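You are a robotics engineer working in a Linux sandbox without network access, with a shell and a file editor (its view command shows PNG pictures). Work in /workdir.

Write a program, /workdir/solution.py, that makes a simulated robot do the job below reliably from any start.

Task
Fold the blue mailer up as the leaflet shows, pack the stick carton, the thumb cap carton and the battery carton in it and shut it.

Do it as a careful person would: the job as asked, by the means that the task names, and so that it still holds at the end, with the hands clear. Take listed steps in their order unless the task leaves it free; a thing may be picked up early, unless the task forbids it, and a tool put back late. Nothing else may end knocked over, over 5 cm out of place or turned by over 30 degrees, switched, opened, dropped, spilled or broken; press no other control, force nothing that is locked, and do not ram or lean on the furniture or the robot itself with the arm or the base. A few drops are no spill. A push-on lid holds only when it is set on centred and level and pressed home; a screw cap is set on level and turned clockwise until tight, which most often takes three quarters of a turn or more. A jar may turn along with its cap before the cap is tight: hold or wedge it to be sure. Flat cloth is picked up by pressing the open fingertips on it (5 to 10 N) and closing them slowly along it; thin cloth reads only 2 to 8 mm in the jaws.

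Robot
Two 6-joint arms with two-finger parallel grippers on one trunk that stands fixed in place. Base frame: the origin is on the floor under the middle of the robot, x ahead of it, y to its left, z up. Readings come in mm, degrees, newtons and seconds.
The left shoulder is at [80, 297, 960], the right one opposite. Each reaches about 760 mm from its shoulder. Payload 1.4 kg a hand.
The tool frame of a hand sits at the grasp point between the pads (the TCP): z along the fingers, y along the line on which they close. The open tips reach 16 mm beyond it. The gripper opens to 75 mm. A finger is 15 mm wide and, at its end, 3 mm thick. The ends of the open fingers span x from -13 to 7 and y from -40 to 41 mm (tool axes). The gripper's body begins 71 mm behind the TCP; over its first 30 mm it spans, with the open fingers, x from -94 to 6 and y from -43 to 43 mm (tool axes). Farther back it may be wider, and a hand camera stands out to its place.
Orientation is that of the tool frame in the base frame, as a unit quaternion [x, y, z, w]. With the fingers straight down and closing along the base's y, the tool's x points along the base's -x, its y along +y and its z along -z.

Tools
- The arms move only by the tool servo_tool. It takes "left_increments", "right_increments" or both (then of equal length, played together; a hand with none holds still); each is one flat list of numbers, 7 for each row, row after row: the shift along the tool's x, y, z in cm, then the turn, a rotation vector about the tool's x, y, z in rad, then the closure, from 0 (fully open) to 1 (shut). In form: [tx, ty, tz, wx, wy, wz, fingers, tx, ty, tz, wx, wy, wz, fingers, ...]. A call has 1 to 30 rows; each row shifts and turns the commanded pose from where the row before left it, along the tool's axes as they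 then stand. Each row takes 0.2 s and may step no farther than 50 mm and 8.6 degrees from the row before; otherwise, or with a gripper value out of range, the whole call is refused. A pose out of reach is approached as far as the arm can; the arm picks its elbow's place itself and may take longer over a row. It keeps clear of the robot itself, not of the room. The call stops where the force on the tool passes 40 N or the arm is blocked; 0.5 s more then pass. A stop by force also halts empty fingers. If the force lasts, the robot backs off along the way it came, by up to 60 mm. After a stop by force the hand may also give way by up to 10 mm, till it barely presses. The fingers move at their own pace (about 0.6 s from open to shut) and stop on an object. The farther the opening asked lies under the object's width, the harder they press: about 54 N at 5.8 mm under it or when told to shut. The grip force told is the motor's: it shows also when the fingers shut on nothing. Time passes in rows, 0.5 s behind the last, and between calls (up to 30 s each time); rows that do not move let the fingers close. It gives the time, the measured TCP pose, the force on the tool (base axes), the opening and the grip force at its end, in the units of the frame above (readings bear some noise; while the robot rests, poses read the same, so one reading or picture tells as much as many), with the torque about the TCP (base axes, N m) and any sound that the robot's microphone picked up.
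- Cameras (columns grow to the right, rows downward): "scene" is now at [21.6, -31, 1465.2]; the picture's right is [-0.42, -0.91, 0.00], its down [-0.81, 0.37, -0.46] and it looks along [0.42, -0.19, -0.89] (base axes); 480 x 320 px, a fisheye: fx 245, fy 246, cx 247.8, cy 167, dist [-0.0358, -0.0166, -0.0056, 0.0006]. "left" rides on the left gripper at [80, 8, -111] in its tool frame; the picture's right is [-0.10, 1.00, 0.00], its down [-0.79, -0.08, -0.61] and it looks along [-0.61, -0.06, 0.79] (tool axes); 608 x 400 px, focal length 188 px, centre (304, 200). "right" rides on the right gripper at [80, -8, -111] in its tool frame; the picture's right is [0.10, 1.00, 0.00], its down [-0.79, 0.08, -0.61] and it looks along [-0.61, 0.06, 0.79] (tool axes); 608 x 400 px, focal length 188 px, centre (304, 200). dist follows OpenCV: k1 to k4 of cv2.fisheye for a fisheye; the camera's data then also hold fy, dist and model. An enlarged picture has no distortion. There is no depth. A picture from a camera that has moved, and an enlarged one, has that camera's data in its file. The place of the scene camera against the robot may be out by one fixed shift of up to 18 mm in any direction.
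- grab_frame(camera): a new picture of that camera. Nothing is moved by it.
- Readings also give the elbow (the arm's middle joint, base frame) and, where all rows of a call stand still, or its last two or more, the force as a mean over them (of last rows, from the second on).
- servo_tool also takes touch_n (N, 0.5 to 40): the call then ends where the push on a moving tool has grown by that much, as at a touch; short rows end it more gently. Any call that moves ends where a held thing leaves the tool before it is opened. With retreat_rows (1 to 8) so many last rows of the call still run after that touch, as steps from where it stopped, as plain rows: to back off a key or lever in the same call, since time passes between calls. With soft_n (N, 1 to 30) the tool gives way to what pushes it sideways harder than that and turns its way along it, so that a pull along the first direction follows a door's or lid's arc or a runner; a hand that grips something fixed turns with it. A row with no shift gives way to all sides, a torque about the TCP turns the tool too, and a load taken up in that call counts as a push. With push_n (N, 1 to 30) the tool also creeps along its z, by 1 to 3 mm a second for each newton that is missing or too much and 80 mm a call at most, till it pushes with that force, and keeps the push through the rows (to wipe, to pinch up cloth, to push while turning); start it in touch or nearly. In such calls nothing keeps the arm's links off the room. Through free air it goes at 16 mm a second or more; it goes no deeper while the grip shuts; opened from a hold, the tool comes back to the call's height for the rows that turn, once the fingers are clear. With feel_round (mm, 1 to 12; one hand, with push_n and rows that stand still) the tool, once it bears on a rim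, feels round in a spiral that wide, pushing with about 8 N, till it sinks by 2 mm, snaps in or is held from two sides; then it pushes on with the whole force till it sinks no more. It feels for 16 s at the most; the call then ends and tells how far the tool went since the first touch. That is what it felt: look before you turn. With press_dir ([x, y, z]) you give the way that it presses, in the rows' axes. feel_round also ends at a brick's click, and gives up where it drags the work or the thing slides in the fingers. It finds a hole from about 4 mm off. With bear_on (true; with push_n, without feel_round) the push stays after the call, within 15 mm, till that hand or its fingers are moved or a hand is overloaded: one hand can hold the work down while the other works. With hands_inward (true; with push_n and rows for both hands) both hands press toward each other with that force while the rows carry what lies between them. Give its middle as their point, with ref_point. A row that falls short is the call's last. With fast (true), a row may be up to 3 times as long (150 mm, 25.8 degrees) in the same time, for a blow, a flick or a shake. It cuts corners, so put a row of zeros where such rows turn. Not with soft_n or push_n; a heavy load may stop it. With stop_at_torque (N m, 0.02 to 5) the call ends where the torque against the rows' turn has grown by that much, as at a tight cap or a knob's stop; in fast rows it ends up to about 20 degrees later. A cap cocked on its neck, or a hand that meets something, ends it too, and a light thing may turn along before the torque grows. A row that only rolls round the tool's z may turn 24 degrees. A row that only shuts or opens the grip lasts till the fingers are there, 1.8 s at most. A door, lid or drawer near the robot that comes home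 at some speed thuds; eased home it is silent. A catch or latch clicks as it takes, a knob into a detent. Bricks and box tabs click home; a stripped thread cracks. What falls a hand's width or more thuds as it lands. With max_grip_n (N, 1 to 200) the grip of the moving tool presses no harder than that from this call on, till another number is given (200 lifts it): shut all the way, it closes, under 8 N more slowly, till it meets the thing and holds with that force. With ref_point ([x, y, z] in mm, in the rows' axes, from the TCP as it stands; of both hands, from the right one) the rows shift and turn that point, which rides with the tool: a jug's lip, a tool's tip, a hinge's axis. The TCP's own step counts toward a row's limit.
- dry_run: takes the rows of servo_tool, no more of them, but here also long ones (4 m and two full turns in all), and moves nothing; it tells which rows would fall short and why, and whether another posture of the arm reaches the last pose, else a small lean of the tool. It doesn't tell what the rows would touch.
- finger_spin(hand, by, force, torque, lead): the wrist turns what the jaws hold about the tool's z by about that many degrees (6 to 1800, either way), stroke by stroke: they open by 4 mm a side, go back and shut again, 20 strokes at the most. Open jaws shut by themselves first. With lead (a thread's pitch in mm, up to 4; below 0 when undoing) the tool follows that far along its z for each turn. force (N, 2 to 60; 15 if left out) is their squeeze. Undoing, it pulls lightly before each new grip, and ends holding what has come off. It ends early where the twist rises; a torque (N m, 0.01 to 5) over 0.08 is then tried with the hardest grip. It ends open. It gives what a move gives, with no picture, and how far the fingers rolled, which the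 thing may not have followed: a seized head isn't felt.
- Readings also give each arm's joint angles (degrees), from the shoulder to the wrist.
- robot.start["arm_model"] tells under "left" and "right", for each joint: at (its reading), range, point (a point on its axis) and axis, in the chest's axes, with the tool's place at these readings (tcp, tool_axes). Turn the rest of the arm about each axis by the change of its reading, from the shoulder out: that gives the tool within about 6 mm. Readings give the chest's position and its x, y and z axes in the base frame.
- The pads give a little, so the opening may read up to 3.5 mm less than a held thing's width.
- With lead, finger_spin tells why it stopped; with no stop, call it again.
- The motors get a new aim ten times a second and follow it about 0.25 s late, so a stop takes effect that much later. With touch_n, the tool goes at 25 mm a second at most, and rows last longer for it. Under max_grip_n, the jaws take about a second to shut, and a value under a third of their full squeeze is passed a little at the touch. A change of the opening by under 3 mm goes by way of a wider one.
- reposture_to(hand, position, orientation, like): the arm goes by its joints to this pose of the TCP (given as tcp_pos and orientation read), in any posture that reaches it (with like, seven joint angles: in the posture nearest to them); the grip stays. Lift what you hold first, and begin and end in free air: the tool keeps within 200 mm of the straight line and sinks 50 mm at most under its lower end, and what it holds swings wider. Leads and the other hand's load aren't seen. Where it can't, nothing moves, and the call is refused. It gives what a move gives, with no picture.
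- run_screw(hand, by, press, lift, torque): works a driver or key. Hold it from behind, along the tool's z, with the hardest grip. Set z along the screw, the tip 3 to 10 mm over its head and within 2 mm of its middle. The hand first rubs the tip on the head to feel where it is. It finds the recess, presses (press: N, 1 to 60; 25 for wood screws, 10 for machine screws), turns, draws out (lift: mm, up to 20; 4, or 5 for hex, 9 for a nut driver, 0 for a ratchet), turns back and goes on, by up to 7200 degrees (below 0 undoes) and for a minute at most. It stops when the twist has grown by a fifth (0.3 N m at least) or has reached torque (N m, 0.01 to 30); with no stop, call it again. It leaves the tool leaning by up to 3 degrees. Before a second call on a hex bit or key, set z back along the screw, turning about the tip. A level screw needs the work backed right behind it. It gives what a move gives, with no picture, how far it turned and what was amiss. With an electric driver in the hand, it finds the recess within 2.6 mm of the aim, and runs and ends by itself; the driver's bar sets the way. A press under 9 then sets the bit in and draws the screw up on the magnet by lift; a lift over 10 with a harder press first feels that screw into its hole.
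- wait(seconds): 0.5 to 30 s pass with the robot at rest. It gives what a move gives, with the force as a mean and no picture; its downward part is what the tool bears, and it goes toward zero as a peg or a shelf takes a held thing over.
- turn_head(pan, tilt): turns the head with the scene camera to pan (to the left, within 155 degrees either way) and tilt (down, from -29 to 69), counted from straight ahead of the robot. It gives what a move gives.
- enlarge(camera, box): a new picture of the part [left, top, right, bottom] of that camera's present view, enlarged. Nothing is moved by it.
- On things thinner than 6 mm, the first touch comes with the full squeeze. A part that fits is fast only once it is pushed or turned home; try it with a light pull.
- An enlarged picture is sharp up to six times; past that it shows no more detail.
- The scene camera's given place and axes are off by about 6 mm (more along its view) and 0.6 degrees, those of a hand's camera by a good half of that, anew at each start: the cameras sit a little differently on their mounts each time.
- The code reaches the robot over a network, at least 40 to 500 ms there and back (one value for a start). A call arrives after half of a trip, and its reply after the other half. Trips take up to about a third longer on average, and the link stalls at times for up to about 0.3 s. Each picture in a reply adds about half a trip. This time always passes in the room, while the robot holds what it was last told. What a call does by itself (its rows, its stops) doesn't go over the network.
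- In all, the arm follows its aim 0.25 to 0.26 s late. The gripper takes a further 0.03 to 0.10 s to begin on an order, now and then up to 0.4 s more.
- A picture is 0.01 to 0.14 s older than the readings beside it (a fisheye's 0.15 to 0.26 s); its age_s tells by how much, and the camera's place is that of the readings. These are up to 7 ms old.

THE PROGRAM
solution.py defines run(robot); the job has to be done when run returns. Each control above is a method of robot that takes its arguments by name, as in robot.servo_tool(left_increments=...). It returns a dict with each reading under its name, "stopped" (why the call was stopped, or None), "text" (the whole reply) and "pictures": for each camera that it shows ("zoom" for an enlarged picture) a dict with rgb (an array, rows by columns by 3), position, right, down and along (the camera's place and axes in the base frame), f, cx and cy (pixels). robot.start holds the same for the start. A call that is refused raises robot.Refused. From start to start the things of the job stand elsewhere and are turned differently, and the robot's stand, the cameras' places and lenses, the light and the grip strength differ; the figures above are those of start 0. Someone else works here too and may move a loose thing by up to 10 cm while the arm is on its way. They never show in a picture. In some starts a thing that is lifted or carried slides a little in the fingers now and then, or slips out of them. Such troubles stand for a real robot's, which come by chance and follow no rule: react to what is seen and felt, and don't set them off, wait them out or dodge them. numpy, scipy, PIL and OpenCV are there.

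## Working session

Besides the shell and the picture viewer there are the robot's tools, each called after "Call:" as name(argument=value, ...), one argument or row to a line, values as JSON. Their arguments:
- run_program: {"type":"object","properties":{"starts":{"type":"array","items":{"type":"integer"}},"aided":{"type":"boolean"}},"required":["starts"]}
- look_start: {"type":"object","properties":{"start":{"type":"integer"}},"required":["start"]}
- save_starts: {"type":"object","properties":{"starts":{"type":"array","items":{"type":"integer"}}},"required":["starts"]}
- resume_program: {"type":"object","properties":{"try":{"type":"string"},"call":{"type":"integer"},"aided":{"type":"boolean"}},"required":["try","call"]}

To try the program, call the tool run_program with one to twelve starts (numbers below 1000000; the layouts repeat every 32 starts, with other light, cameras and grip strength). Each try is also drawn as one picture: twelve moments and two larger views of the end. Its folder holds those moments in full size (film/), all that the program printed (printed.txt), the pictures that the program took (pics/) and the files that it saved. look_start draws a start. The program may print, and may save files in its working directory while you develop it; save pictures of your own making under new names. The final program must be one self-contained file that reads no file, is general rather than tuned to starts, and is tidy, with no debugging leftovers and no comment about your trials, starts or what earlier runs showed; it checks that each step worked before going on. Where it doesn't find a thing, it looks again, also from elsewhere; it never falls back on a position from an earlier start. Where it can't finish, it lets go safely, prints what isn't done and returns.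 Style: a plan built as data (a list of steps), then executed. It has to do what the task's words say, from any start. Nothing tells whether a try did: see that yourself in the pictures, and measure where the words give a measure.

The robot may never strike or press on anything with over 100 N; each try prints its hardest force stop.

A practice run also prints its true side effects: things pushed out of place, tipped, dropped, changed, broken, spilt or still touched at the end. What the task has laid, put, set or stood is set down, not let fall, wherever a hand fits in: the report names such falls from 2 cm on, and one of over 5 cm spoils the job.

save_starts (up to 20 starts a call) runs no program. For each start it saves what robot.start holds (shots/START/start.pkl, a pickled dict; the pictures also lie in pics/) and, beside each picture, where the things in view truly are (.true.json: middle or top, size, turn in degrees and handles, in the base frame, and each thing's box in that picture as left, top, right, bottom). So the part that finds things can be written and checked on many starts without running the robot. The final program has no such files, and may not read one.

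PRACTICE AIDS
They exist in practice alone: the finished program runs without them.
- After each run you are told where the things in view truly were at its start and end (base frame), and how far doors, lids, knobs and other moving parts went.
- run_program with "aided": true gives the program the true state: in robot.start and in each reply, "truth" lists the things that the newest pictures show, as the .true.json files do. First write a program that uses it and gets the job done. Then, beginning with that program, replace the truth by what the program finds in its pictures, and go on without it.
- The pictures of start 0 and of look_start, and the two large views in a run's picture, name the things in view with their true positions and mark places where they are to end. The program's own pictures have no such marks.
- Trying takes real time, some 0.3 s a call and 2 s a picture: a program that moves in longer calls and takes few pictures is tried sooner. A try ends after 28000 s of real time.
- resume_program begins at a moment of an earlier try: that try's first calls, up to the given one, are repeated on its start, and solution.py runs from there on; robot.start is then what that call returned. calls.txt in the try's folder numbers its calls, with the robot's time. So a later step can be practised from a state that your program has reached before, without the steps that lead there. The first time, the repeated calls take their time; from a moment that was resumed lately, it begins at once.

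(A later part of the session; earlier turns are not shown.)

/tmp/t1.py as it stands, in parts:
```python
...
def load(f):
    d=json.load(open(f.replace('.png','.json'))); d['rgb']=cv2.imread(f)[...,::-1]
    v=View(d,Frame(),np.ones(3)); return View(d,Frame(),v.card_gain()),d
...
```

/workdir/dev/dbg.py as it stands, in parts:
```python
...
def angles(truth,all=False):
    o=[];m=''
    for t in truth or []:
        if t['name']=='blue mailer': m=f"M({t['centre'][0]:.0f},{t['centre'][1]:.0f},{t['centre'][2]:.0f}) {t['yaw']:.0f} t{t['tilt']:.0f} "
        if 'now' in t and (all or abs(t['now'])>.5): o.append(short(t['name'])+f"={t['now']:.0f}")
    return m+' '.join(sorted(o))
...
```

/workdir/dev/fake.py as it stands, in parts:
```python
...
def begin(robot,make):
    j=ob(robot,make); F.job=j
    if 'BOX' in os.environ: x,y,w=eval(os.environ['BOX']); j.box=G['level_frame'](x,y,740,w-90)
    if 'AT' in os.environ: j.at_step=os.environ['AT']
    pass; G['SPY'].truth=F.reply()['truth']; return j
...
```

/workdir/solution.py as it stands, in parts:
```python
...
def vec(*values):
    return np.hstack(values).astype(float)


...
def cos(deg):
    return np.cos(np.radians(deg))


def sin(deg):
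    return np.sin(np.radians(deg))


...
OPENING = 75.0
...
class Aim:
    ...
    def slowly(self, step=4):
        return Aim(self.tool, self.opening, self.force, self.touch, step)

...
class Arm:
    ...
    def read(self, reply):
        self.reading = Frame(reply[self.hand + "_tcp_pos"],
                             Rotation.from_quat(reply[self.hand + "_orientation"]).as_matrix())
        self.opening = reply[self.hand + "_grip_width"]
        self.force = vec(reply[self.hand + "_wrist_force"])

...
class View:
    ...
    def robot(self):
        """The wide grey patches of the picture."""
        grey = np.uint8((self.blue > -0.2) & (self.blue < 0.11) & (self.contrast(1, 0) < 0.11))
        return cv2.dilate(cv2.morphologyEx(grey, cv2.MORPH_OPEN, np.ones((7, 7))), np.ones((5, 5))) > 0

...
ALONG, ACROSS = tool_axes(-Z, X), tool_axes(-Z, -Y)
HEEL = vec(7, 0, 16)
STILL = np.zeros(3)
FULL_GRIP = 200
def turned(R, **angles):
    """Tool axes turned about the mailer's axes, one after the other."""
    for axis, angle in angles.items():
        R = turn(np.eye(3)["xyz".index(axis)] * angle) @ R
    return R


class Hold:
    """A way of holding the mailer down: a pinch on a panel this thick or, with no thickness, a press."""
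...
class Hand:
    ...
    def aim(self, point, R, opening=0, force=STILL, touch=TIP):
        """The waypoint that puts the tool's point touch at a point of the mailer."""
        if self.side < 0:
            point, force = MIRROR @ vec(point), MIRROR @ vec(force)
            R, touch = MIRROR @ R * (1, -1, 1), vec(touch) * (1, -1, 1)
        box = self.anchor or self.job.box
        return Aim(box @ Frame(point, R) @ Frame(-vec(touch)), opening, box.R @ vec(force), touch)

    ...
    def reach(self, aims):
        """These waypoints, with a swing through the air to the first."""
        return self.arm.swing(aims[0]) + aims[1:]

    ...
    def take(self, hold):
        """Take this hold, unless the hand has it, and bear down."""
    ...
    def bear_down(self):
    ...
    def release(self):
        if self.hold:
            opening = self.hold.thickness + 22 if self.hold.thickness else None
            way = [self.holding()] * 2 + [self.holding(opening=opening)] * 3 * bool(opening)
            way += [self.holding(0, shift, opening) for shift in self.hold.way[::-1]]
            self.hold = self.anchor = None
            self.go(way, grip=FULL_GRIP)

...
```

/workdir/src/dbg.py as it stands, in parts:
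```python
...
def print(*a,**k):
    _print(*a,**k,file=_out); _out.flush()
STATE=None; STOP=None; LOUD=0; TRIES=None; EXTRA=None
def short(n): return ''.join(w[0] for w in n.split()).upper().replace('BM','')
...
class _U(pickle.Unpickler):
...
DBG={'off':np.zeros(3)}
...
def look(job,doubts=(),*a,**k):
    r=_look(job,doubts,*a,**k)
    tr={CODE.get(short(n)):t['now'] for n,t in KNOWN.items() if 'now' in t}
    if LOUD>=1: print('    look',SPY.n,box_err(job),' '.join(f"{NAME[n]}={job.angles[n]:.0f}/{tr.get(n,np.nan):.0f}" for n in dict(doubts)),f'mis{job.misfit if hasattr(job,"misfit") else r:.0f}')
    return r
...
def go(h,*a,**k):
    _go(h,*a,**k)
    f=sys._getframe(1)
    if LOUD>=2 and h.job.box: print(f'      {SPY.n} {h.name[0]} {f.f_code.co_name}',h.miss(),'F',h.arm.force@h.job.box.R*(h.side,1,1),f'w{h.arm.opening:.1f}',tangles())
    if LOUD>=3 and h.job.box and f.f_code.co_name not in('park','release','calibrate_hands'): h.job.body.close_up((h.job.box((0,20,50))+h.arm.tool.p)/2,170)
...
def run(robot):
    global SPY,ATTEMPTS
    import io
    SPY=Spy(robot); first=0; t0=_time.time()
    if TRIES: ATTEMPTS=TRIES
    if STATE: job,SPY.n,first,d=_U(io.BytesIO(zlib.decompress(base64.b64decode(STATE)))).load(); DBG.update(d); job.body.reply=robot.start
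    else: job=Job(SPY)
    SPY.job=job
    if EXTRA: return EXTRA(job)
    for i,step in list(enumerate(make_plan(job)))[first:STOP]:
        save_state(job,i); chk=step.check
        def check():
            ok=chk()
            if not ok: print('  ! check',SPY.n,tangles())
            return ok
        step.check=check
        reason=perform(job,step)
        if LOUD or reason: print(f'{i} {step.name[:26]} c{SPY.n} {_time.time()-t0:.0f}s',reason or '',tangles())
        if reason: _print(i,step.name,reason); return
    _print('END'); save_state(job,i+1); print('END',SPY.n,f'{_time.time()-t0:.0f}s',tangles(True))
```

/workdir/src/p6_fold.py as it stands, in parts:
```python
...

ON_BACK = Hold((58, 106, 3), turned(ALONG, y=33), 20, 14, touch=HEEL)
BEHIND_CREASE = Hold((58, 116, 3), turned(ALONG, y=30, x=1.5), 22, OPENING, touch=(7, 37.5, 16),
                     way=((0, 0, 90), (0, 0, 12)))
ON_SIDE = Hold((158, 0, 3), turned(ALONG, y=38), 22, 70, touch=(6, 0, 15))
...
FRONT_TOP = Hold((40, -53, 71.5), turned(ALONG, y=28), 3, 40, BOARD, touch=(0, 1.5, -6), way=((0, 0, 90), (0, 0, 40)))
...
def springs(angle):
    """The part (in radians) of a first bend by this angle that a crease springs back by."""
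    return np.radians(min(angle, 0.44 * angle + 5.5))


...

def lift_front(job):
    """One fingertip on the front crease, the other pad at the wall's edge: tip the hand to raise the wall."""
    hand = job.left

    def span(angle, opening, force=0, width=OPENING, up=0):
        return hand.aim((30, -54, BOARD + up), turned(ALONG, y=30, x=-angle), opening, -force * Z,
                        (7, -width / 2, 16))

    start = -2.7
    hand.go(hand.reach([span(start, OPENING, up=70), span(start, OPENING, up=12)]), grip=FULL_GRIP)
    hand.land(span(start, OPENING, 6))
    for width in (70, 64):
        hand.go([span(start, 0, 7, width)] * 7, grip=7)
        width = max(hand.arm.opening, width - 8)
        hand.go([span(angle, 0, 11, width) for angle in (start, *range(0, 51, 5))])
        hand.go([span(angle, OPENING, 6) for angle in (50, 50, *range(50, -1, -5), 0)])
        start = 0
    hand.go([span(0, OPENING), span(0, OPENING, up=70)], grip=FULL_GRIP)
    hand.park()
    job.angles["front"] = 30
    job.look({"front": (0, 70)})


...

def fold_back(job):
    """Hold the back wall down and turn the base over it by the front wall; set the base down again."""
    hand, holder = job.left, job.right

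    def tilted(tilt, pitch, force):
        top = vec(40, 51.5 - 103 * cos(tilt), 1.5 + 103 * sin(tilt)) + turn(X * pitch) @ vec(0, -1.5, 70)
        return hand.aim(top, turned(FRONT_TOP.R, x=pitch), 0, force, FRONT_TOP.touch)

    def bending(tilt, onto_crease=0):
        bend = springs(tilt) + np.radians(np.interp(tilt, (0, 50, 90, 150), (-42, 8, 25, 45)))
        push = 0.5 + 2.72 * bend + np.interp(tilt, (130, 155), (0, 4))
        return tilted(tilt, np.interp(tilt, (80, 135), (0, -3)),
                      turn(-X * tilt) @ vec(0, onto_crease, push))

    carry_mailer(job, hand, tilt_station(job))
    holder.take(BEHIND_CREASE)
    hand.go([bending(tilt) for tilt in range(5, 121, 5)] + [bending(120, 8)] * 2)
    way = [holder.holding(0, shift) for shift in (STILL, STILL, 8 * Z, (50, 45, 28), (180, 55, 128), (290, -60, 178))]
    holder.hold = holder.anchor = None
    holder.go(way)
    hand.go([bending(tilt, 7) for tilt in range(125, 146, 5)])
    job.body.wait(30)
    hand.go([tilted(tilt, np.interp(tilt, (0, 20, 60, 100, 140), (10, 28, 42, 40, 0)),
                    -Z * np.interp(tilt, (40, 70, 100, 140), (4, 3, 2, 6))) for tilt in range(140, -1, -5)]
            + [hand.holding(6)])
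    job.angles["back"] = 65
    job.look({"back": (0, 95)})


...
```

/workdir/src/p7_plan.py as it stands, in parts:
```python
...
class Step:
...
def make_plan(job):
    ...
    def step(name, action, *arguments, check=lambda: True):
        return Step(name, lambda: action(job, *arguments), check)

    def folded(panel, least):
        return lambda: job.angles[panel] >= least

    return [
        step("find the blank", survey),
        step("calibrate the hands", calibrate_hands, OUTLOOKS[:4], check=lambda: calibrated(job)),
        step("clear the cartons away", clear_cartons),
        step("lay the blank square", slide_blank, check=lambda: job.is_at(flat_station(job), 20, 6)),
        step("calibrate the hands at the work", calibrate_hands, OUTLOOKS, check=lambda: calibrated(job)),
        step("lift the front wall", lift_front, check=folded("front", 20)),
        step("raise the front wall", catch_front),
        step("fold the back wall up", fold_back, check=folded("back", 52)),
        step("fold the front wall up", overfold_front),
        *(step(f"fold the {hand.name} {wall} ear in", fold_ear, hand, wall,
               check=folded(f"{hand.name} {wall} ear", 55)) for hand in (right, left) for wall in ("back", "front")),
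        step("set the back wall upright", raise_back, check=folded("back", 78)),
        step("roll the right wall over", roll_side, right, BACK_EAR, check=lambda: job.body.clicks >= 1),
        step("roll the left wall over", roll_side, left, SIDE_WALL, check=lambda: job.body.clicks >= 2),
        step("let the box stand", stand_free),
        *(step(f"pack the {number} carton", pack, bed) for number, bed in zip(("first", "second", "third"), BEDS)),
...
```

View /workdir/m.png

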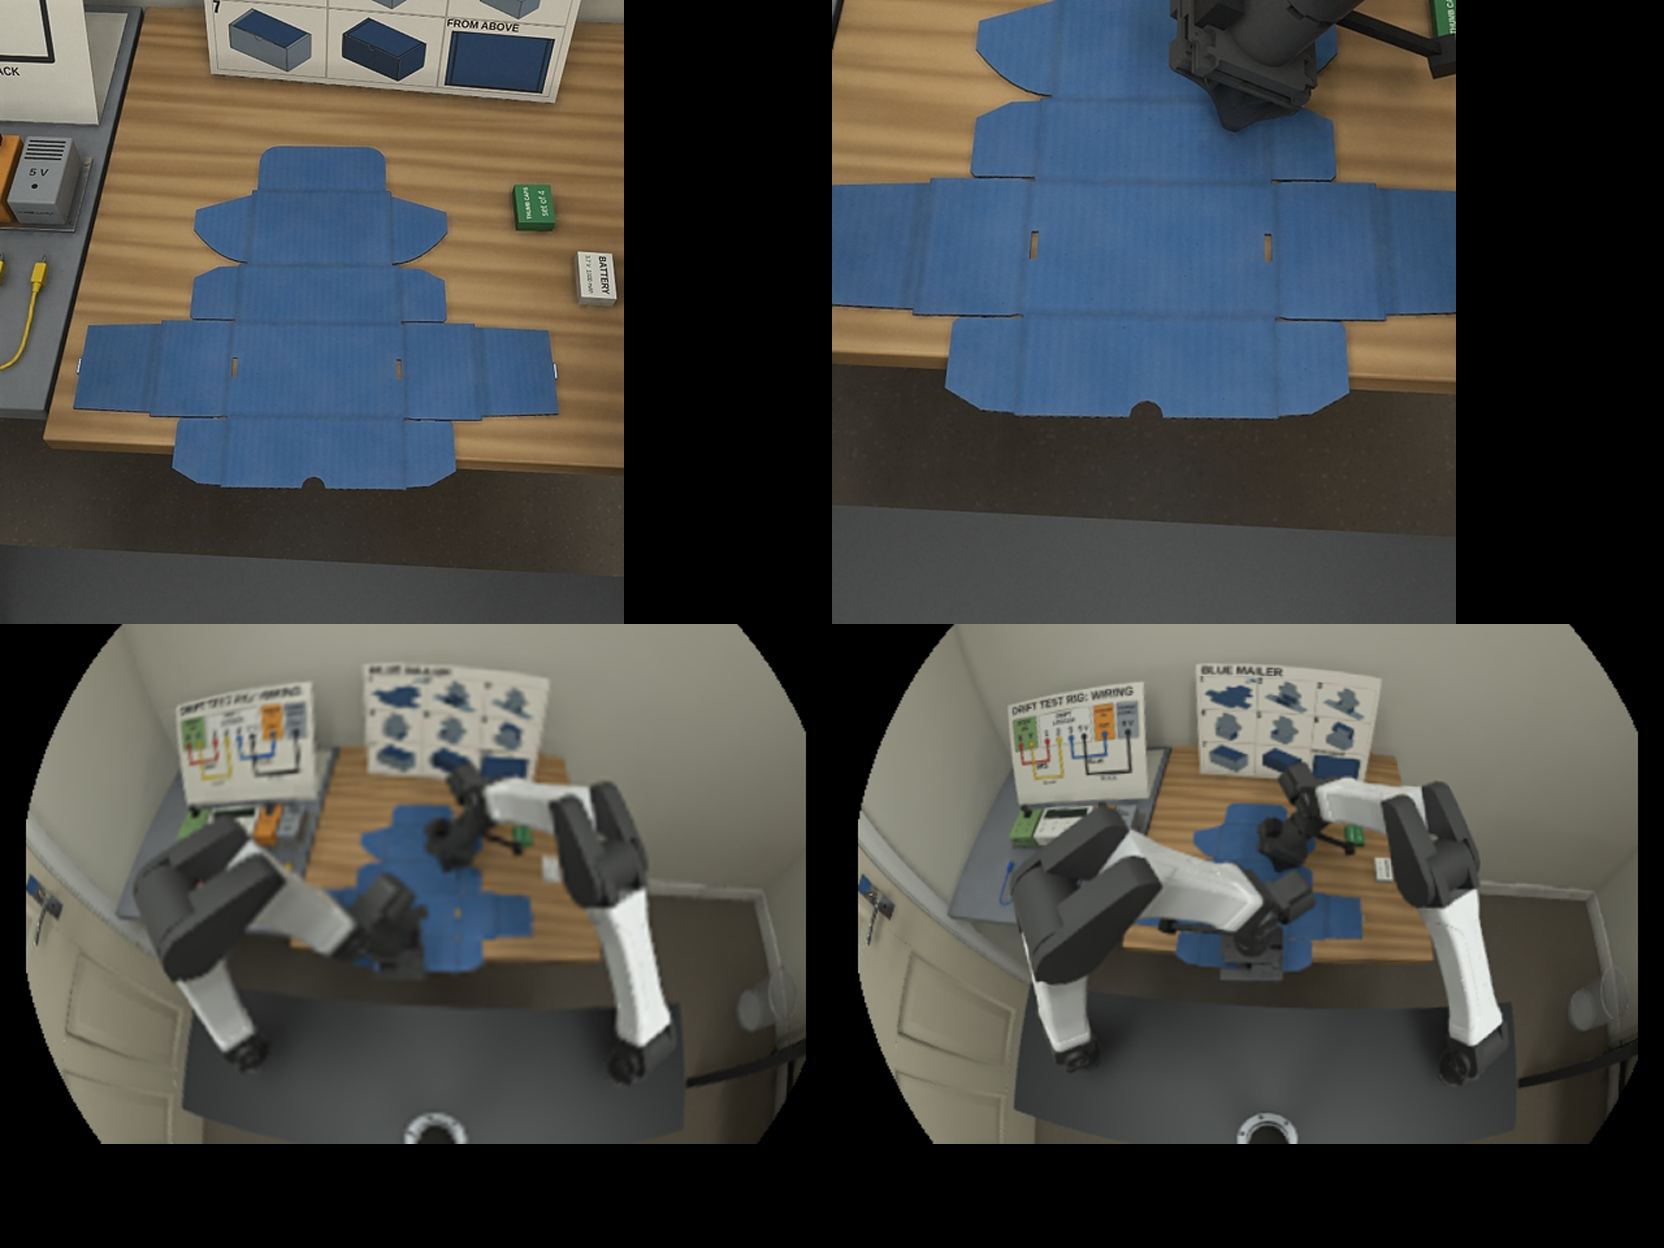

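```bash
cd /workdir && cat lay.txt | cut -c1-170; ls runs | tail -12
```

```text
 0 tab x274..870 y-248..566 M(409,176,-29) s(423,-62)r434 t(695,-47)r684 b(540,-68)r533
 1 tab x232..718 y-164..604 M(354,169,1) s(537,-88)r522 t(358,-127)r345 b(449,-27)r475
 2 tab x322..930 y-278..454 M(444,132,18) s(403,-184)r362 t(689,-179)r641 b(508,-178)r464
 3 tab x230..742 y-238..560 M(429,134,5) s(584,-113)r556 t(436,-159)r402 b(299,-177)r269
 4 tab x336..934 y-192..618 M(454,231,14) s(505,-78)r497 t(641,-45)r634 b(654,36)r682
 5 tab x276..852 y-232..582 M(400,146,8) s(622,-54)r613 t(446,-167)r408 b(380,-129)r363
 6 tab x246..746 y-230..592 M(380,134,-1) s(285,-150)r270 t(395,-153)r366 b(471,-156)r435
 7 tab x282..846 y-198..602 M(468,223,-5) s(353,-16)r408 t(478,-85)r470 b(350,-105)r349
 8 tab x232..804 y-180..636 M(392,200,15) s(519,-66)r515 t(406,-134)r384 b(323,-88)r338
 9 tab x324..926 y-192..622 M(460,208,12) s(478,-94)r466 t(622,16)r645 b(579,-106)r554
10 tab x280..810 y-112..648 M(397,264,26) s(379,35)r463 t(607,49)r649 b(585,-53)r580
11 tab x282..948 y-336..564 M(407,59,7) s(381,-243)r326 t(583,-174)r538 b(354,-139)r335
12 tab x282..794 y-230..574 M(430,195,-23) s(386,-99)r383 t(559,-161)r518 b(500,-63)r500
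13 tab x274..884 y-180..642 M(452,245,-25) s(478,10)r520 t(450,-126)r427 b(645,-27)r646
14 tab x278..894 y-240..546 M(451,189,-33) s(427,-62)r437 t(353,-97)r356 b(432,-161)r397
15 tab x280..876 y-236..450 M(458,152,-15) s(353,-136)r336 t(496,-109)r476 b(601,-137)r565
16 tab x344..948 y-294..506 M(449,59,28) s(658,-178)r610 t(534,-217)r481 b(453,-211)r403
17 tab x330..924 y-132..648 M(455,277,7) s(624,29)r653 t(682,-84)r658 b(593,-79)r577
18 tab x372..948 y-118..648 M(490,212,14) s(467,-56)r475 t(732,42)r754 b(740,-56)r722
19 tab x238..948 y-352..586 M(413,85,175) s(335,-257)r278 t(460,-231)r406 b(562,-211)r510
20 tab x246..752 y-166..564 M(371,124,13) s(353,-146)r331 t(280,-86)r307 b(537,-58)r535
21 tab x184..778 y-198..608 M(283,149,2) s(270,-143)r262 t(556,-120)r528 b(453,-123)r431
22 tab x204..928 y-268..648 M(283,29,13) s(381,-243)r326 t(538,-124)r509 b(522,-219)r469
23 tab x342..948 y-284..506 M(428,58,-4) s(598,-206)r546 t(719,-97)r690 b(499,-183)r454
24 tab x320..922 y-286..356 M(421,73,4) s(550,-221)r496 t(675,-197)r624 b(584,-152)r544
25 tab x306..924 y-230..596 M(384,150,4) s(513,-55)r515 t(320,-68)r348 b(527,-133)r496
26 tab x246..822 y-226..592 M(402,146,30) s(298,-127)r294 t(564,-124)r534 b(399,-92)r398
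27 tab x284..756 y-124..648 M(427,248,-19) s(460,25)r515 t(567,18)r598 b(610,-68)r597
28 tab x216..948 y-332..606 M(379,-10,-27) s(379,-297)r319 t(402,-218)r352 b(288,-263)r231
29 tab x196..796 y-264..564 M(348,96,12) s(420,-203)r373 t(547,-184)r501 b(276,-207)r235
30 tab x294..892 y-140..648 M(437,244,-9) s(326,-33)r377 t(558,-14)r574 b(427,-78)r429
31 tab x180..758 y-182..644 M(361,218,-28) s(321,-131)r311 t(407,-24)r443 b(492,-64)r492
077_start50
077_start51
077_start52
077_start53
077_start60
077_start63
078_start11
079_start11
079_start14
079_start21
079_start4
080_start11
```

```bash
cd /workdir && python3 - <<'P'
import re
s=open('src/p6_fold.py').read()
a=s.index('def lift_front'); b=s.index('def fold_back')
s=s[:a]+'''def raise_front(job):
    """Push one pad against the front wall's edge, draw the wall up by it, and pinch it."""
    hand, first = job.left, job.angles["front"]

    def at_edge(angle, push=0, down=0, opening=OPENING, shift=STILL):
        along, up = vec(0, -cos(angle), sin(angle)), vec(0, sin(angle), cos(angle))
        R = turned(ALONG, y=np.interp(angle, (35, 80), (0, 28)), x=np.interp(angle, (50, 90), (10, 0)))
        force = -push * along + 4.5 * springs(angle) * up * (push > 0) - down * Z
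        return hand.aim(vec(40, -51.5, 1.5) + 70.8 * along - 1.5 * up + shift, R, opening, force,
                        (0, max(opening, 3) / 2, np.interp(angle, (45, 85), (16, -6))))

    job.right.take(ON_SIDE)
    hand.begin(FRONT_TOP)
    hand.go(hand.reach([at_edge(first, shift=(0, -9, 60)), at_edge(first, shift=(0, -9, 10))])
            + [at_edge(first, 0, 2, shift=-9 * Y).slowly(), at_edge(first, 1, 2).slowly()]
            + [at_edge(first, 5, 2)] * 2, grip=FULL_GRIP)
    hand.go([at_edge(angle, 5).slowly() for angle in np.linspace(first, first + 12, 6)])
    hand.go([at_edge(angle, np.interp(angle, (40, 80), (5, 0.1))) for angle in np.arange(first + 15, 90, 4)]
            + [at_edge(90, 0.1, 0, opening) for opening in (OPENING, 55, 40, 30, 20, 10, 0, 0, 0)])
    hand.bear_down()
    job.angles["front"] = 88
    job.right.release()
    job.look()


'''+s[b:]
s=s.replace('''ON_BACK = Hold((58, 106, 3), turned(ALONG, y=33), 20, 14, touch=HEEL)\n''','')
open('src/p6_fold.py','w').write(s)
s=open('src/p7_plan.py').read()
s=s.replace('''        step("lift the front wall", lift_front, check=folded("front", 20)),
        step("raise the front wall", catch_front),
''','''        step("raise the front wall", raise_front),
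''')
open('src/p7_plan.py','w').write(s)
s=open('src/dbg.py').read()
s=s.replace("""    if STATE: job,SPY.n,first,d=_U(io.BytesIO(zlib.decompress(base64.b64decode(STATE)))).load(); DBG.update(d); job.body.reply=robot.start""",
"""    if STATE:
        job,SPY.n,first,d=min((_U(io.BytesIO(zlib.decompress(base64.b64decode(s)))).load() for s in STATE),key=lambda s:sum(np.linalg.norm(a.reading.p-robot.start[h+'_tcp_pos']) for h,a in s[0].body.arms.items()))
        DBG.update(d); job.body.reply=robot.start
        if FIRST is not None: first=FIRST""").replace("STATE=None;","STATE=None; FIRST=None;")
open('src/dbg.py','w').write(s)
P
cat > mk.sh <<'E'
#!/bin/bash
# mk.sh "LOUD=2;STOP=6" [run_dir_glob step]...
cd /workdir; cat src/p[0-9]* src/dbg.py > solution.py; echo "$1" >> solution.py
[ -n "$X" ] && cat $X >> solution.py
shift
if [ -n "$1" ]; then python3 - "$@" <<'P'
import sys,base64,pickle,glob,zlib,io
class Any:
    def __init__(s,*a,**k): pass
class U(pickle.Unpickler):
    def persistent_load(s,p): return None
    def find_class(s,m,n): return Any if m=='solmod' else super().find_class(m,n)
S=[]
for g,n in zip(sys.argv[1::2],sys.argv[2::2]):
  for d in sorted(glob.glob(f'runs/{g}*' if '_' not in g else f'runs/{g}')):
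    try: b=open(f'{d}/st_{n}.pkl','rb').read()
    except OSError: continue
    S.append(base64.b64encode(b)); print('resume',d,'call',U(io.BytesIO(zlib.decompress(b))).load()[1])
open('solution.py','a').write(f"\nSTATE={S!r}\n")
P
fi
python3 -m py_compile solution.py
E
./mk.sh "LOUD=2;TRIES=1" 079_start11 5 079_start21 5; python3 fake.py 11 21 2>&1 | tail; ./mk.sh "LOUD=2;TRIES=1" 079_start11 5 079_start21 5
```

```text
resume runs/079_start11 call 98
resume runs/079_start21 call 93
11 c:o(502, -300) c:w(496, -228) | |
21 c:w(494, -174) c:g(560, -174) c:o(614, -102) | |
resume runs/079_start11 call 98
resume runs/079_start21 call 93
```

Call:
resume_program(
  try="079_start11",
  call=98,
  aided=true,
)

```text
start 11: the program ran to its end; ended at 240 s after 8 calls; force stops 0; side effects: spares box right side is still touched; spares box right inner is still touched; picture: runs/081_start11/film.png
truly, at the start (base frame, mm): blue mailer middle [407.0, 59.0, 741.0], turned -83.0 degrees; stick carton middle [381.0, -243.0, 748.0], turned 163.0 degrees; blue mailer inside top [411.0, 59.0, 743.0], turned -83.0 degrees; thumb cap carton middle [583.0, -174.0, 748.0], turned 2.0 degrees; battery carton middle [354.0, -139.0, 748.0], turned -106.0 degrees; blue mailer front wall middle [321.0, 48.0, 741.0], turned to 0.0 degrees (shut 90.0, open 0.0); blue mailer right front ear middle [336.0, -59.0, 741.0], turned to -0.0 degrees (shut 90.0, open 0.0); blue mailer left front ear middle [308.0, 155.0, 741.0], turned to -0.0 degrees (shut 90.0, open 0.0); blue mailer right inner wall middle [432.0, -140.0, 741.0], turned to -0.0 degrees (shut 90.0, open 0.0); blue mailer right wall top middle [428.0, -103.0, 741.0], turned to -0.0 degrees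 (shut 90.0, open 0.0); blue mailer right outer wall middle [423.0, -64.0, 741.0], turned to -0.0 degrees (shut 90.0, open 0.0); blue mailer left outer wall middle [391.0, 182.0, 741.0], turned to -0.0 degrees (shut 90.0, open 0.0); blue mailer left wall top middle [386.0, 220.0, 741.0], turned to -0.0 degrees (shut 90.0, open 0.0); blue mailer back wall middle [493.0, 70.0, 741.0], turned to -0.0 degrees (shut 90.0, open 0.0); blue mailer right back ear middle [505.0, -37.0, 741.0], turned to 0.0 degrees (shut 90.0, open 0.0); blue mailer left inner wall middle [381.0, 258.0, 741.0], turned to -0.0 degrees (shut 90.0, open 0.0)
truly, at the end (base frame, mm): blue mailer middle [413.0, 59.0, 742.0], turned -99.0 degrees; stick carton middle [497.0, -291.0, 748.0], turned 179.0 degrees; blue mailer inside top [417.0, 58.0, 743.0], turned -99.0 degrees; thumb cap carton middle [583.0, -174.0, 748.0], turned 2.0 degrees; battery carton middle [493.0, -233.0, 748.0], turned 179.0 degrees; blue mailer right wall top middle [387.0, -102.0, 741.0], turned to 0.8 degrees (shut 90.0, open 0.0); blue mailer right inner wall middle [380.0, -140.0, 741.0], turned to -0.6 degrees (shut 90.0, open 0.0); blue mailer right outer wall middle [393.0, -64.0, 741.0], turned to -0.1 degrees (shut 90.0, open 0.0); blue mailer right front ear middle [311.0, -34.0, 744.0], turned to 0.3 degrees (shut 90.0, open 0.0); blue mailer right back ear middle [480.0, -62.0, 742.0], turned to 1.3 degrees (shut 90.0, open 0.0); blue mailer right lid wing middle [566.0, -71.0, 742.0], turned to 1.2 degrees (shut 90.0, open 0.0); blue mailer front wall middle [328.0, 73.0, 744.0], turned to 3.4 degrees (shut 90.0, open 0.0); blue mailer back wall middle [499.0, 44.0, 742.0], turned to 0.0 degrees (shut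 90.0, open 0.0); blue mailer lid middle [583.0, 31.0, 742.0], turned to 0.1 degrees (shut 90.0, open 0.0); yellow lead middle [401.0, 374.0, 743.0]; black lead middle [401.0, 468.0, 743.0]
truly, parts that move: blue mailer front wall turns from 90 (shut) to 0 (open) degrees: 0 at the start, 0 to 3.4 on the way, 3.4 at the end; blue mailer right front ear turns from 90 (shut) to 0 (open) degrees: -0 at the start, -0 to 0.3 on the way, 0.3 at the end; blue mailer left front ear turns from 90 (shut) to 0 (open) degrees: -0 at the start, -0 to 0.1 on the way, 0 at the end; blue mailer right inner wall turns from 90 (shut) to 0 (open) degrees: -0 at the start, -0.7 to -0 on the way, -0.6 at the end; blue mailer right wall top turns from 90 (shut) to 0 (open) degrees: -0 at the start, -0 to 4 on the way, 0.8 at the end; blue mailer right outer wall turns from 90 (shut) to 0 (open) degrees: -0 at the start, -0.2 to 1.9 on the way, -0.1 at the end; blue mailer left outer wall turns from 90 (shut) to 0 (open) degrees: -0 at the start, -0 to 0.3 on the way, 0.3 at the end; blue mailer left wall top turns from 90 (shut) to 0 (open) degrees: -0 at the start, -0.2 to -0 on the way, -0.2 at the end
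5 raise the front wall the fingers have not got the card
```

Call:
resume_program(
  try="079_start21",
  call=93,
  aided=true,
)

```text
start 21: the program ran to its end; ended at 228 s after 8 calls; force stops 0; side effects: spares box right roll is still touched; picture: runs/082_start21/film.png
truly, at the start (base frame, mm): blue mailer middle [283.0, 149.0, 741.0], turned -88.0 degrees; stick carton middle [270.0, -143.0, 748.0], turned 121.0 degrees; blue mailer inside top [287.0, 150.0, 743.0], turned -88.0 degrees; thumb cap carton middle [556.0, -120.0, 748.0], turned 6.0 degrees; battery carton middle [453.0, -123.0, 748.0], turned 61.0 degrees; blue mailer back wall middle [370.0, 153.0, 741.0], turned to -0.0 degrees (shut 90.0, open 0.0); blue mailer front wall middle [196.0, 146.0, 741.0], turned to -0.0 degrees (shut 90.0, open 0.0); blue mailer left outer wall middle [277.0, 273.0, 741.0], turned to -0.0 degrees (shut 90.0, open 0.0); blue mailer left back ear middle [364.0, 261.0, 741.0], turned to 0.0 degrees (shut 90.0, open 0.0); blue mailer right outer wall middle [288.0, 25.0, 741.0], turned to -0.0 degrees (shut 90.0, open 0.0); blue mailer right back ear middle [373.0, 45.0, 741.0], turned to 0.0 degrees (shut 90.0, open 0.0); blue mailer left front ear middle [193.0, 253.0, 741.0], turned to -0.0 degrees (shut 90.0, open 0.0); blue mailer right front ear middle [202.0, 38.0, 741.0], turned to -0.0 degrees (shut 90.0, open 0.0); blue mailer left wall top middle [276.0, 312.0, 741.0], turned to -0.0 degrees (shut 90.0, open 0.0); blue mailer lid middle [455.0, 157.0, 741.0], turned to -0.0 degrees (shut 90.0, open 0.0); blue mailer right wall top middle [290.0, -13.0, 741.0], turned to -0.0 degrees (shut 90.0, open 0.0)
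truly, at the end (base frame, mm): blue mailer middle [369.0, 58.0, 742.0], turned -91.0 degrees; stick carton middle [616.0, -144.0, 748.0], turned 0.0 degrees; blue mailer inside top [373.0, 58.0, 743.0], turned -91.0 degrees; thumb cap carton middle [556.0, -120.0, 748.0], turned 6.0 degrees; battery carton middle [618.0, -74.0, 748.0], turned 0.0 degrees; blue mailer right wall top middle [367.0, -105.0, 741.0], turned to 1.0 degrees (shut 90.0, open 0.0); blue mailer right inner wall middle [367.0, -143.0, 742.0], turned to 0.0 degrees (shut 90.0, open 0.0); blue mailer right outer wall middle [368.0, -66.0, 741.0], turned to -0.1 degrees (shut 90.0, open 0.0); blue mailer right front ear middle [282.0, -49.0, 742.0], turned to 0.1 degrees (shut 90.0, open 0.0); blue mailer right back ear middle [453.0, -51.0, 742.0], turned to 0.3 degrees (shut 90.0, open 0.0); blue mailer right lid wing middle [540.0, -47.0, 742.0], turned to 0.5 degrees (shut 90.0, open 0.0); blue mailer front wall middle [282.0, 58.0, 742.0], turned to 0.9 degrees (shut 90.0, open 0.0); blue mailer back wall middle [456.0, 57.0, 742.0], turned to 0.0 degrees (shut 90.0, open 0.0); blue mailer lid middle [541.0, 56.0, 742.0], turned to -0.0 degrees (shut 90.0, open 0.0); yellow lead middle [302.0, 524.0, 743.0]; yellow plug middle [373.0, 501.0, 746.0], turned -90.0 degrees
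truly, parts that move: blue mailer back wall turns from 90 (shut) to 0 (open) degrees: -0 at the start, -0 to 0.1 on the way, 0 at the end; blue mailer front wall turns from 90 (shut) to 0 (open) degrees: -0 at the start, -0 to 1.4 on the way, 0.9 at the end; blue mailer left outer wall turns from 90 (shut) to 0 (open) degrees: -0 at the start, -0 to 0.2 on the way, 0.2 at the end; blue mailer left back ear turns from 90 (shut) to 0 (open) degrees: 0 at the start, 0 to 0.1 on the way, 0 at the end; blue mailer right outer wall turns from 90 (shut) to 0 (open) degrees: -0 at the start, -0.2 to 0.7 on the way, -0.1 at the end; blue mailer right back ear turns from 90 (shut) to 0 (open) degrees: 0 at the start, 0 to 0.3 on the way, 0.3 at the end; blue mailer left front ear turns from 90 (shut) to 0 (open) degrees: -0 at the start, -0 to 0.1 on the way, 0.1 at the end; blue mailer right front ear turns from 90 (shut) to 0 (open) degrees: -0 at the start, -0 to 0.1 on the way, 0.1 at the end
5 raise the front wall the fingers have not got the card
```

```bash
cd /workdir; for d in runs/081* runs/082*; do echo $d; cat $d/log.txt; done
```

```text
runs/081_start11
      99 r take [ 2. -3.  1.] F [ 1. -0.  9.] w69.5 M(377,52,2) 
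      100 r bear_down [ 4. -4. -3.] F [ 2. -5. 26.] w69.2 M(377,52,2) 
      101 l raise_front [ 3.  6. -1.] F [ 2. -4.  0.] w74.9 M(380,53,1) 
      102 l raise_front [4. 6. 1.] F [-1. -2. -2.] w74.9 M(381,53,1) t5 RWT=4
      103 l raise_front [-3. 19.  5.] F [-0.  2.  0.] w0.0 M(413,59,-9) FW=3 RWT=1
      104 l release [ 2.  1. -1.] F [-0.  1. -1.] w25.1 M(413,59,-9) 
  ! failed 104 the fingers have not got the card ['raise_front:1277', 'bear_down:855'] M(413,59,-9) 
      105 l back_off [0. 0. 7.] F [ 0. -2. -2.] w39.1 M(413,59,-9) 
      106 l park [-2.  1. -0.] F [-1. -1. -0.] w0.0 M(413,59,-9) 
5 raise the front wall c106 79s the fingers have not got the card M(413,59,-9) 
runs/082_start21
      94 r take [ 3. -4.  0.] F [ 2. -4. 10.] w70.2 M(365,56,0) 
      95 r bear_down [ 6. -5. -4.] F [ 3. -4. 27.] w69.9 M(365,56,0) 
      96 l raise_front [4. 5. 1.] F [ 2. -5.  3.] w74.9 M(367,57,0) 
      97 l raise_front [ 4.  5. -1.] F [ 1. -3. -1.] w74.9 M(368,57,0) t3 
      98 l raise_front [-2. 19.  5.] F [-1.  1. -0.] w0.0 M(369,58,-1) 
      99 l release [1. 3. 0.] F [ 0. -0. -2.] w25.0 M(369,58,-1) 
  ! failed 99 the fingers have not got the card ['raise_front:1277', 'bear_down:855'] M(369,58,-1) 
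      100 l back_off [ 1. -1.  3.] F [ 0. -1. -1.] w39.0 M(369,58,-1) 
      101 l park [-1. -1. -1.] F [-0. -0. -0.] w0.0 M(369,58,-1) 
5 raise the front wall c101 83s the fingers have not got the card M(369,58,-1) 
```

```bash
cd /workdir && python3 - <<'P'
s=open('src/p6_fold.py').read()
s=s.replace('''BEHIND_CREASE = Hold(''','''ON_BASE = Hold((58, 6, 3), turned(ALONG, y=42), 22, 50, touch=HEEL)
BEHIND_CREASE = Hold(''',1)
s=s.replace('''    job.right.take(ON_SIDE)
    hand.begin(FRONT_TOP)''','''    job.right.take(ON_BASE)
    hand.begin(FRONT_TOP)''')
s=s.replace("at_edge(first, 5, 2)","at_edge(first, 4, 2)").replace("at_edge(angle, 5)","at_edge(angle, 4)").replace("(40, 80), (5, 0.1)","(40, 80), (4, 0.1)")
open('src/p6_fold.py','w').write(s)
P
cat fake.py | head -70; python3 fake.py 11 21 18 -v 2>&1 | tail -20;  ./mk.sh "LOUD=2;TRIES=1" 079_start11 5 079_start21 5
```

```text
"""offline kinematic run: python3 fake.py layouts... [-a arms check] [-s from:to]"""
import sys,pickle,numpy as np,os,glob,re,subprocess,copy,time
from scipy.spatial.transform import Rotation
src=''.join(open(f).read() for f in sorted(glob.glob('/workdir/src/p[0-9]*'))); G={'__name__':'sol'}; exec(compile(src,'sol','exec'),G); globals().update({k:v for k,v in G.items() if not k.startswith('__')})
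LAY={}
for l in open('/workdir/lay.txt'):
    v=[int(x) for x in re.findall(r'-?\d+',l)]; LAY[v[0]]=dict(front=v[1],right=v[3],M=v[5:8])
class Fake:
    def __init__(s,n): s.start=pickle.load(open(f'/workdir/shots/{n}/start.pkl','rb'))
    def reply(s):
        r=dict(s.start); r['text']=''; r['stopped']=None
        for h,a in s.job.body.arms.items():
            t=chain(h,a.joints)[0]; r[h+'_tcp_pos']=t.p; r[h+'_orientation']=Rotation.from_matrix(t.R).as_quat(); r[h+'_grip_width']=a.aim.opening; r[h+'_wrist_force']=[0,0,0]
        return r
    def __getattr__(s,k): return lambda **kw: s.reply()
LOW={}
orows=Arm.rows_to
def rows_to(a,aim):
    r=orows(a,aim); LOW['rows']=LOW.get('rows',0)+len(r)
    for k,v in((a.hand[0]+'m',solve_joints(a.hand,a.command)[1]),(a.hand[0]+'c',chest_clearance(a.command))):
        if v<LOW.get(k,99): LOW[k]=v; LOW[k+'@']=f"{J.box.inverse()(aim.tool.p).round()} q{solve_joints(a.hand,a.command)[0].round()}"
    return r
Arm.rows_to=rows_to
def balls(a):
    t,P,A=chain(a.hand,a.joints); w=a.aim.opening/2
    L=[((0,s*w,z),r) for s in(1,-1) for z,r in((12,5),(-10,10))]+[((x,s*(w+12),z),r) for s in(1,-1) for x,z,r in((-5,-35,14),(-35,-35,14),(-8,-58,16),(-45,-58,16),(-80,-60,14))]
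    L+=[((x,y,-88),20) for x in(-12,-45,-76) for y in(-25,25)]+[((-44,0,z),34) for z in(-120,-150,-180)]+[((88,0,-124),24),((45,0,-135),10)]
    C=[t(p) for p,r in L]+[P[4],P[3],(P[3]+P[4])/2]+[P[2]+(P[3]-P[2])*k for k in(0,.2,.4,.6,.8)]; R=[r for p,r in L]+[45,45,40]+[45]*5
    C+=[P[4]+A[4]*HANDS[a.hand]*k for k in(35,70)]; R+=[34,34]
    return np.array(C),np.array(R)
omove=Body.move
def move(b,ways,step=30,grip=None):
    if '-a' in sys.argv:
        paths={h:b.arms[h].path(w,step) for h,w in ways.items()}
        for i in range(max(map(len,paths.values()))):
            S=[]
            for h,a in b.arms.items():
                c=copy.copy(a)
                if h in paths: c.aim=paths[h][min(i,len(paths[h])-1)]; c.joints=solve_joints(h,c.aim.tool)[0]
                S.append(balls(c))
            D=np.linalg.norm(S[0][0][:,None]-S[1][0],axis=2)-S[0][1][:,None]-S[1][1]
            if D.min()<LOW.get('arms',99): LOW['arms']=D.min(); LOW['arms@']=str([int(v) for v in np.unravel_index(D.argmin(),D.shape)])+sys._getframe(2).f_code.co_name
    return omove(b,ways,step,grip)
Body.move=move
Hand.pinches=lambda *a:True
Job.look=lambda *a,**k:0; Job.look_at_blank=lambda j:None; Job.look_for=lambda j,c:None
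Body.picture=Body.close_up=lambda *a:None; Carton.fit=lambda c,v,n:c.frame
G['sight_blank']=lambda *a:None; G['check_held']=lambda *a:None; G['survey']=lambda j:j.together(Hand.parking)
def wrapf(name):
    o=G[name]
    def f(job,c,*a):
        p=c.frame.p.copy(); r=o(job,c,*a)
        if r and name=='draw_near': t=job.right.arm.aim.tool(TIP); d=unit((t-p)*(1,1,0)); c.frame=Frame(vec((t-10*d)[:2],740),c.frame.R)
        if r: J.log.append(f"{name[0]}:{c.colour[0]}{tuple(c.frame.p[:2].astype(int).tolist())}")
        return r
    G[name]=f
wrapf('carry_aside'); wrapf('draw_near')
def fit(c,v,n): return c.frame if np.linalg.norm(n-c.frame.p)<1 else level_frame(*n,-90)
Carton.fit=fit
args=[a for a in sys.argv[1:] if a.isdigit()]; sel=[a for a in sys.argv if ':' in a]; lo,hi=map(int,sel[0].split(':')) if sel else(0,99)
for n in map(int,args) if args else range(32):
    F=Fake(n); J=F.job=Job(F); L=LAY[n]; T={t['name']:t for f in glob.glob(f'/workdir/shots/{n}/pics/*.true.json') for t in __import__('json').load(open(f))['things']}
    J.box=level_frame(*L['M'][:2],740,L['M'][2]-90); t=J.table; t.front,t.right=L['front'],L['right']
    t.top=np.uint8((t.points[...,0]>t.front)&(t.points[...,0]<t.front+470)&(t.points[...,1]>t.right))
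    for c in J.cartons: c.frame=level_frame(*T[c.name]['centre'][:2],740,T[c.name]['yaw'])
    J.log=[]
    for i,s in enumerate(make_plan(J)):
        if i>hi: break
        LOW.clear()
        try: s.action()
18 5 raise the front wall 108
18 6 fold the back wall up 115
18 7 fold the front wall up 93
18 8 fold the right back ear in 60
18 9 fold the right front ear in 56
18 10 fold the left back ear in 99
18 11 fold the left front ear in 57
18 12 set the back wall upright 49
18 13 roll the right wall over 153
18 14 roll the left wall over 196
18 15 let the box stand 55
18 16 pack the first carton 99
18 17 pack the second carton 174
18 FAILED pack the third carton the thumb cap carton is out of reach
18 18 pack the third carton 1
18 19 fold the tuck flap 102 rm=0 [ 94.  52. 266.] q[ 25.  47.  30.  88.  63. -62.]
18 20 fold the right wing 67
18 21 fold the left wing 88
18 22 shut the lid 167
18 c:o(586, -94) | | d:w(585, -68)
resume runs/079_start11 call 98
resume runs/079_start21 call 93
```

```bash
cd /workdir && python3 fake.py 11 21 -a 5:6 2>&1 | tail -20
```

```text
11 5 raise the front wall 100 arms=-16 [8, 8]raise_front
11 c:o(502, -300) c:w(496, -228) |
21 5 raise the front wall 100 arms=-16 [8, 8]raise_front
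21 c:w(494, -174) c:g(560, -174) c:o(614, -102) |
```

Call:
resume_program(
  try="079_start21",
  call=93,
  aided=true,
)

```text
start 21: the program ran to its end; ended at 229 s after 8 calls; force stops 0; side effects: spares box is still touched; picture: runs/083_start21/film.png
truly, at the start (base frame, mm): blue mailer middle [283.0, 149.0, 741.0], turned -88.0 degrees; stick carton middle [270.0, -143.0, 748.0], turned 121.0 degrees; blue mailer inside top [287.0, 150.0, 743.0], turned -88.0 degrees; thumb cap carton middle [556.0, -120.0, 748.0], turned 6.0 degrees; battery carton middle [453.0, -123.0, 748.0], turned 61.0 degrees; blue mailer back wall middle [370.0, 153.0, 741.0], turned to -0.0 degrees (shut 90.0, open 0.0); blue mailer front wall middle [196.0, 146.0, 741.0], turned to -0.0 degrees (shut 90.0, open 0.0); blue mailer left outer wall middle [277.0, 273.0, 741.0], turned to -0.0 degrees (shut 90.0, open 0.0); blue mailer left back ear middle [364.0, 261.0, 741.0], turned to 0.0 degrees (shut 90.0, open 0.0); blue mailer right outer wall middle [288.0, 25.0, 741.0], turned to -0.0 degrees (shut 90.0, open 0.0); blue mailer right back ear middle [373.0, 45.0, 741.0], turned to 0.0 degrees (shut 90.0, open 0.0); blue mailer left front ear middle [193.0, 253.0, 741.0], turned to -0.0 degrees (shut 90.0, open 0.0); blue mailer right front ear middle [202.0, 38.0, 741.0], turned to -0.0 degrees (shut 90.0, open 0.0); blue mailer left wall top middle [276.0, 312.0, 741.0], turned to -0.0 degrees (shut 90.0, open 0.0); blue mailer lid middle [455.0, 157.0, 741.0], turned to -0.0 degrees (shut 90.0, open 0.0); blue mailer right wall top middle [290.0, -13.0, 741.0], turned to -0.0 degrees (shut 90.0, open 0.0)
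truly, at the end (base frame, mm): blue mailer middle [366.0, 57.0, 741.0], turned -89.0 degrees; stick carton middle [616.0, -144.0, 748.0], turned 0.0 degrees; blue mailer inside top [370.0, 57.0, 743.0], turned -89.0 degrees; thumb cap carton middle [556.0, -120.0, 748.0], turned 6.0 degrees; battery carton middle [618.0, -74.0, 748.0], turned 0.0 degrees; blue mailer right outer wall middle [368.0, -67.0, 742.0], turned to 0.1 degrees (shut 90.0, open 0.0); blue mailer right back ear middle [453.0, -50.0, 742.0], turned to 0.1 degrees (shut 90.0, open 0.0); blue mailer right wall top middle [368.0, -106.0, 742.0], turned to 0.3 degrees (shut 90.0, open 0.0); blue mailer right front ear middle [282.0, -51.0, 742.0], turned to 0.0 degrees (shut 90.0, open 0.0); blue mailer back wall middle [453.0, 58.0, 741.0], turned to 0.0 degrees (shut 90.0, open 0.0); blue mailer front wall middle [280.0, 56.0, 742.0], turned to 0.1 degrees (shut 90.0, open 0.0); blue mailer right inner wall middle [368.0, -144.0, 742.0], turned to 0.0 degrees (shut 90.0, open 0.0); blue mailer right lid wing middle [539.0, -44.0, 742.0], turned to 0.0 degrees (shut 90.0, open 0.0); blue mailer lid middle [539.0, 59.0, 742.0], turned to -0.0 degrees (shut 90.0, open 0.0); blue mailer left outer wall middle [365.0, 181.0, 742.0], turned to 0.0 degrees (shut 90.0, open 0.0); blue mailer left back ear middle [451.0, 166.0, 742.0], turned to 0.1 degrees (shut 90.0, open 0.0)
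truly, parts that move: blue mailer back wall turns from 90 (shut) to 0 (open) degrees: -0 at the start, -0 to -0 on the way, 0 at the end; blue mailer front wall turns from 90 (shut) to 0 (open) degrees: -0 at the start, -0 to 0.1 on the way, 0.1 at the end; blue mailer left outer wall turns from 90 (shut) to 0 (open) degrees: -0 at the start, -0 to -0 on the way, 0 at the end; blue mailer left back ear turns from 90 (shut) to 0 (open) degrees: 0 at the start, 0 to 0.1 on the way, 0.1 at the end; blue mailer right outer wall turns from 90 (shut) to 0 (open) degrees: -0 at the start, -0 to 0.1 on the way, 0.1 at the end; blue mailer right back ear turns from 90 (shut) to 0 (open) degrees: 0 at the start, 0 to 0.1 on the way, 0.1 at the end; blue mailer left front ear turns from 90 (shut) to 0 (open) degrees: -0 at the start, -0 to 0.1 on the way, 0.1 at the end; blue mailer right front ear turns from 90 (shut) to 0 (open) degrees: -0 at the start, -0 to -0 on the way, 0 at the end
5 raise the front wall the fingers have not got the card
```

```bash
cd /workdir; for d in runs/083*; do echo $d; cat $d/log.txt; done
```

```text
runs/083_start21
      94 r take [ 3. -3. -1.] F [ 3. -3. 10.] w49.4 M(366,57,1) 
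      95 r bear_down [ 7. -4. -6.] F [ 3. -4. 26.] w49.4 M(366,57,1) 
      96 l raise_front [ 3. -0.  1.] F [ 1. -6.  4.] w74.6 M(366,57,1) 
      97 l raise_front [ 9.  1. -4.] F [ 0. -4. -4.] w74.4 M(366,57,1) 
      98 l raise_front [-2. 19.  5.] F [-0.  1. -1.] w0.0 M(366,57,1) 
      99 l release [1. 2. 0.] F [-0. -0. -2.] w25.0 M(366,57,1) 
  ! failed 99 the fingers have not got the card ['raise_front:1278', 'bear_down:855'] M(366,57,1) 
      100 l back_off [ 1. -0.  3.] F [ 1. -1. -1.] w39.0 M(366,57,1) 
      101 l park [-1. -1. -2.] F [0. 2. 1.] w0.0 M(366,57,1) 
5 raise the front wall c101 88s the fingers have not got the card M(366,57,1) 
```

```bash
cd /workdir && python3 - <<'P'
s=open('src/p6_fold.py').read()
s=s.replace("Hold((58, 6, 3), turned(ALONG, y=42)","Hold((62, 6, 3), turned(ALONG, y=43)")
s=s.replace("y=np.interp(angle, (35, 80), (0, 28))","y=np.interp(angle, (20, 60), (18, 28))")
s=s.replace("""        return hand.aim(vec(40, -51.5, 1.5) + 70.8 * along - 1.5 * up + shift, R, opening, force,
                        (0, max(opening, 3) / 2, np.interp(angle, (45, 85), (16, -6))))""","""        depth = np.interp(angle, (45, 85), (0, 1))
        return hand.aim(vec(46 - 6 * depth, -51.5, 1.5) + 70.8 * along - 1.5 * up + shift, R, opening, force,
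                        (7 - 7 * depth, max(opening, 3) / 2, 16 - 22 * depth))""")
open('src/p6_fold.py','w').write(s)
P
python3 fake.py 11 21 18 -a 5:5 2>&1 | tail -20;  ./mk.sh "LOUD=3;TRIES=1" 079_start11 5 079_start21 5
```

```text
11 5 raise the front wall 97 arms=15 [8, 8]raise_front
11 c:o(502, -300) c:w(496, -228) |
21 5 raise the front wall 97 arms=15 [8, 8]raise_front
21 c:w(494, -174) c:g(560, -174) c:o(614, -102) |
18 FAILED clear the cartons away there is no room for the cartons
18 5 raise the front wall 105 arms=14 [8, 8]raise_front
18 c:o(586, -94) |
resume runs/079_start11 call 98
resume runs/079_start21 call 93
```

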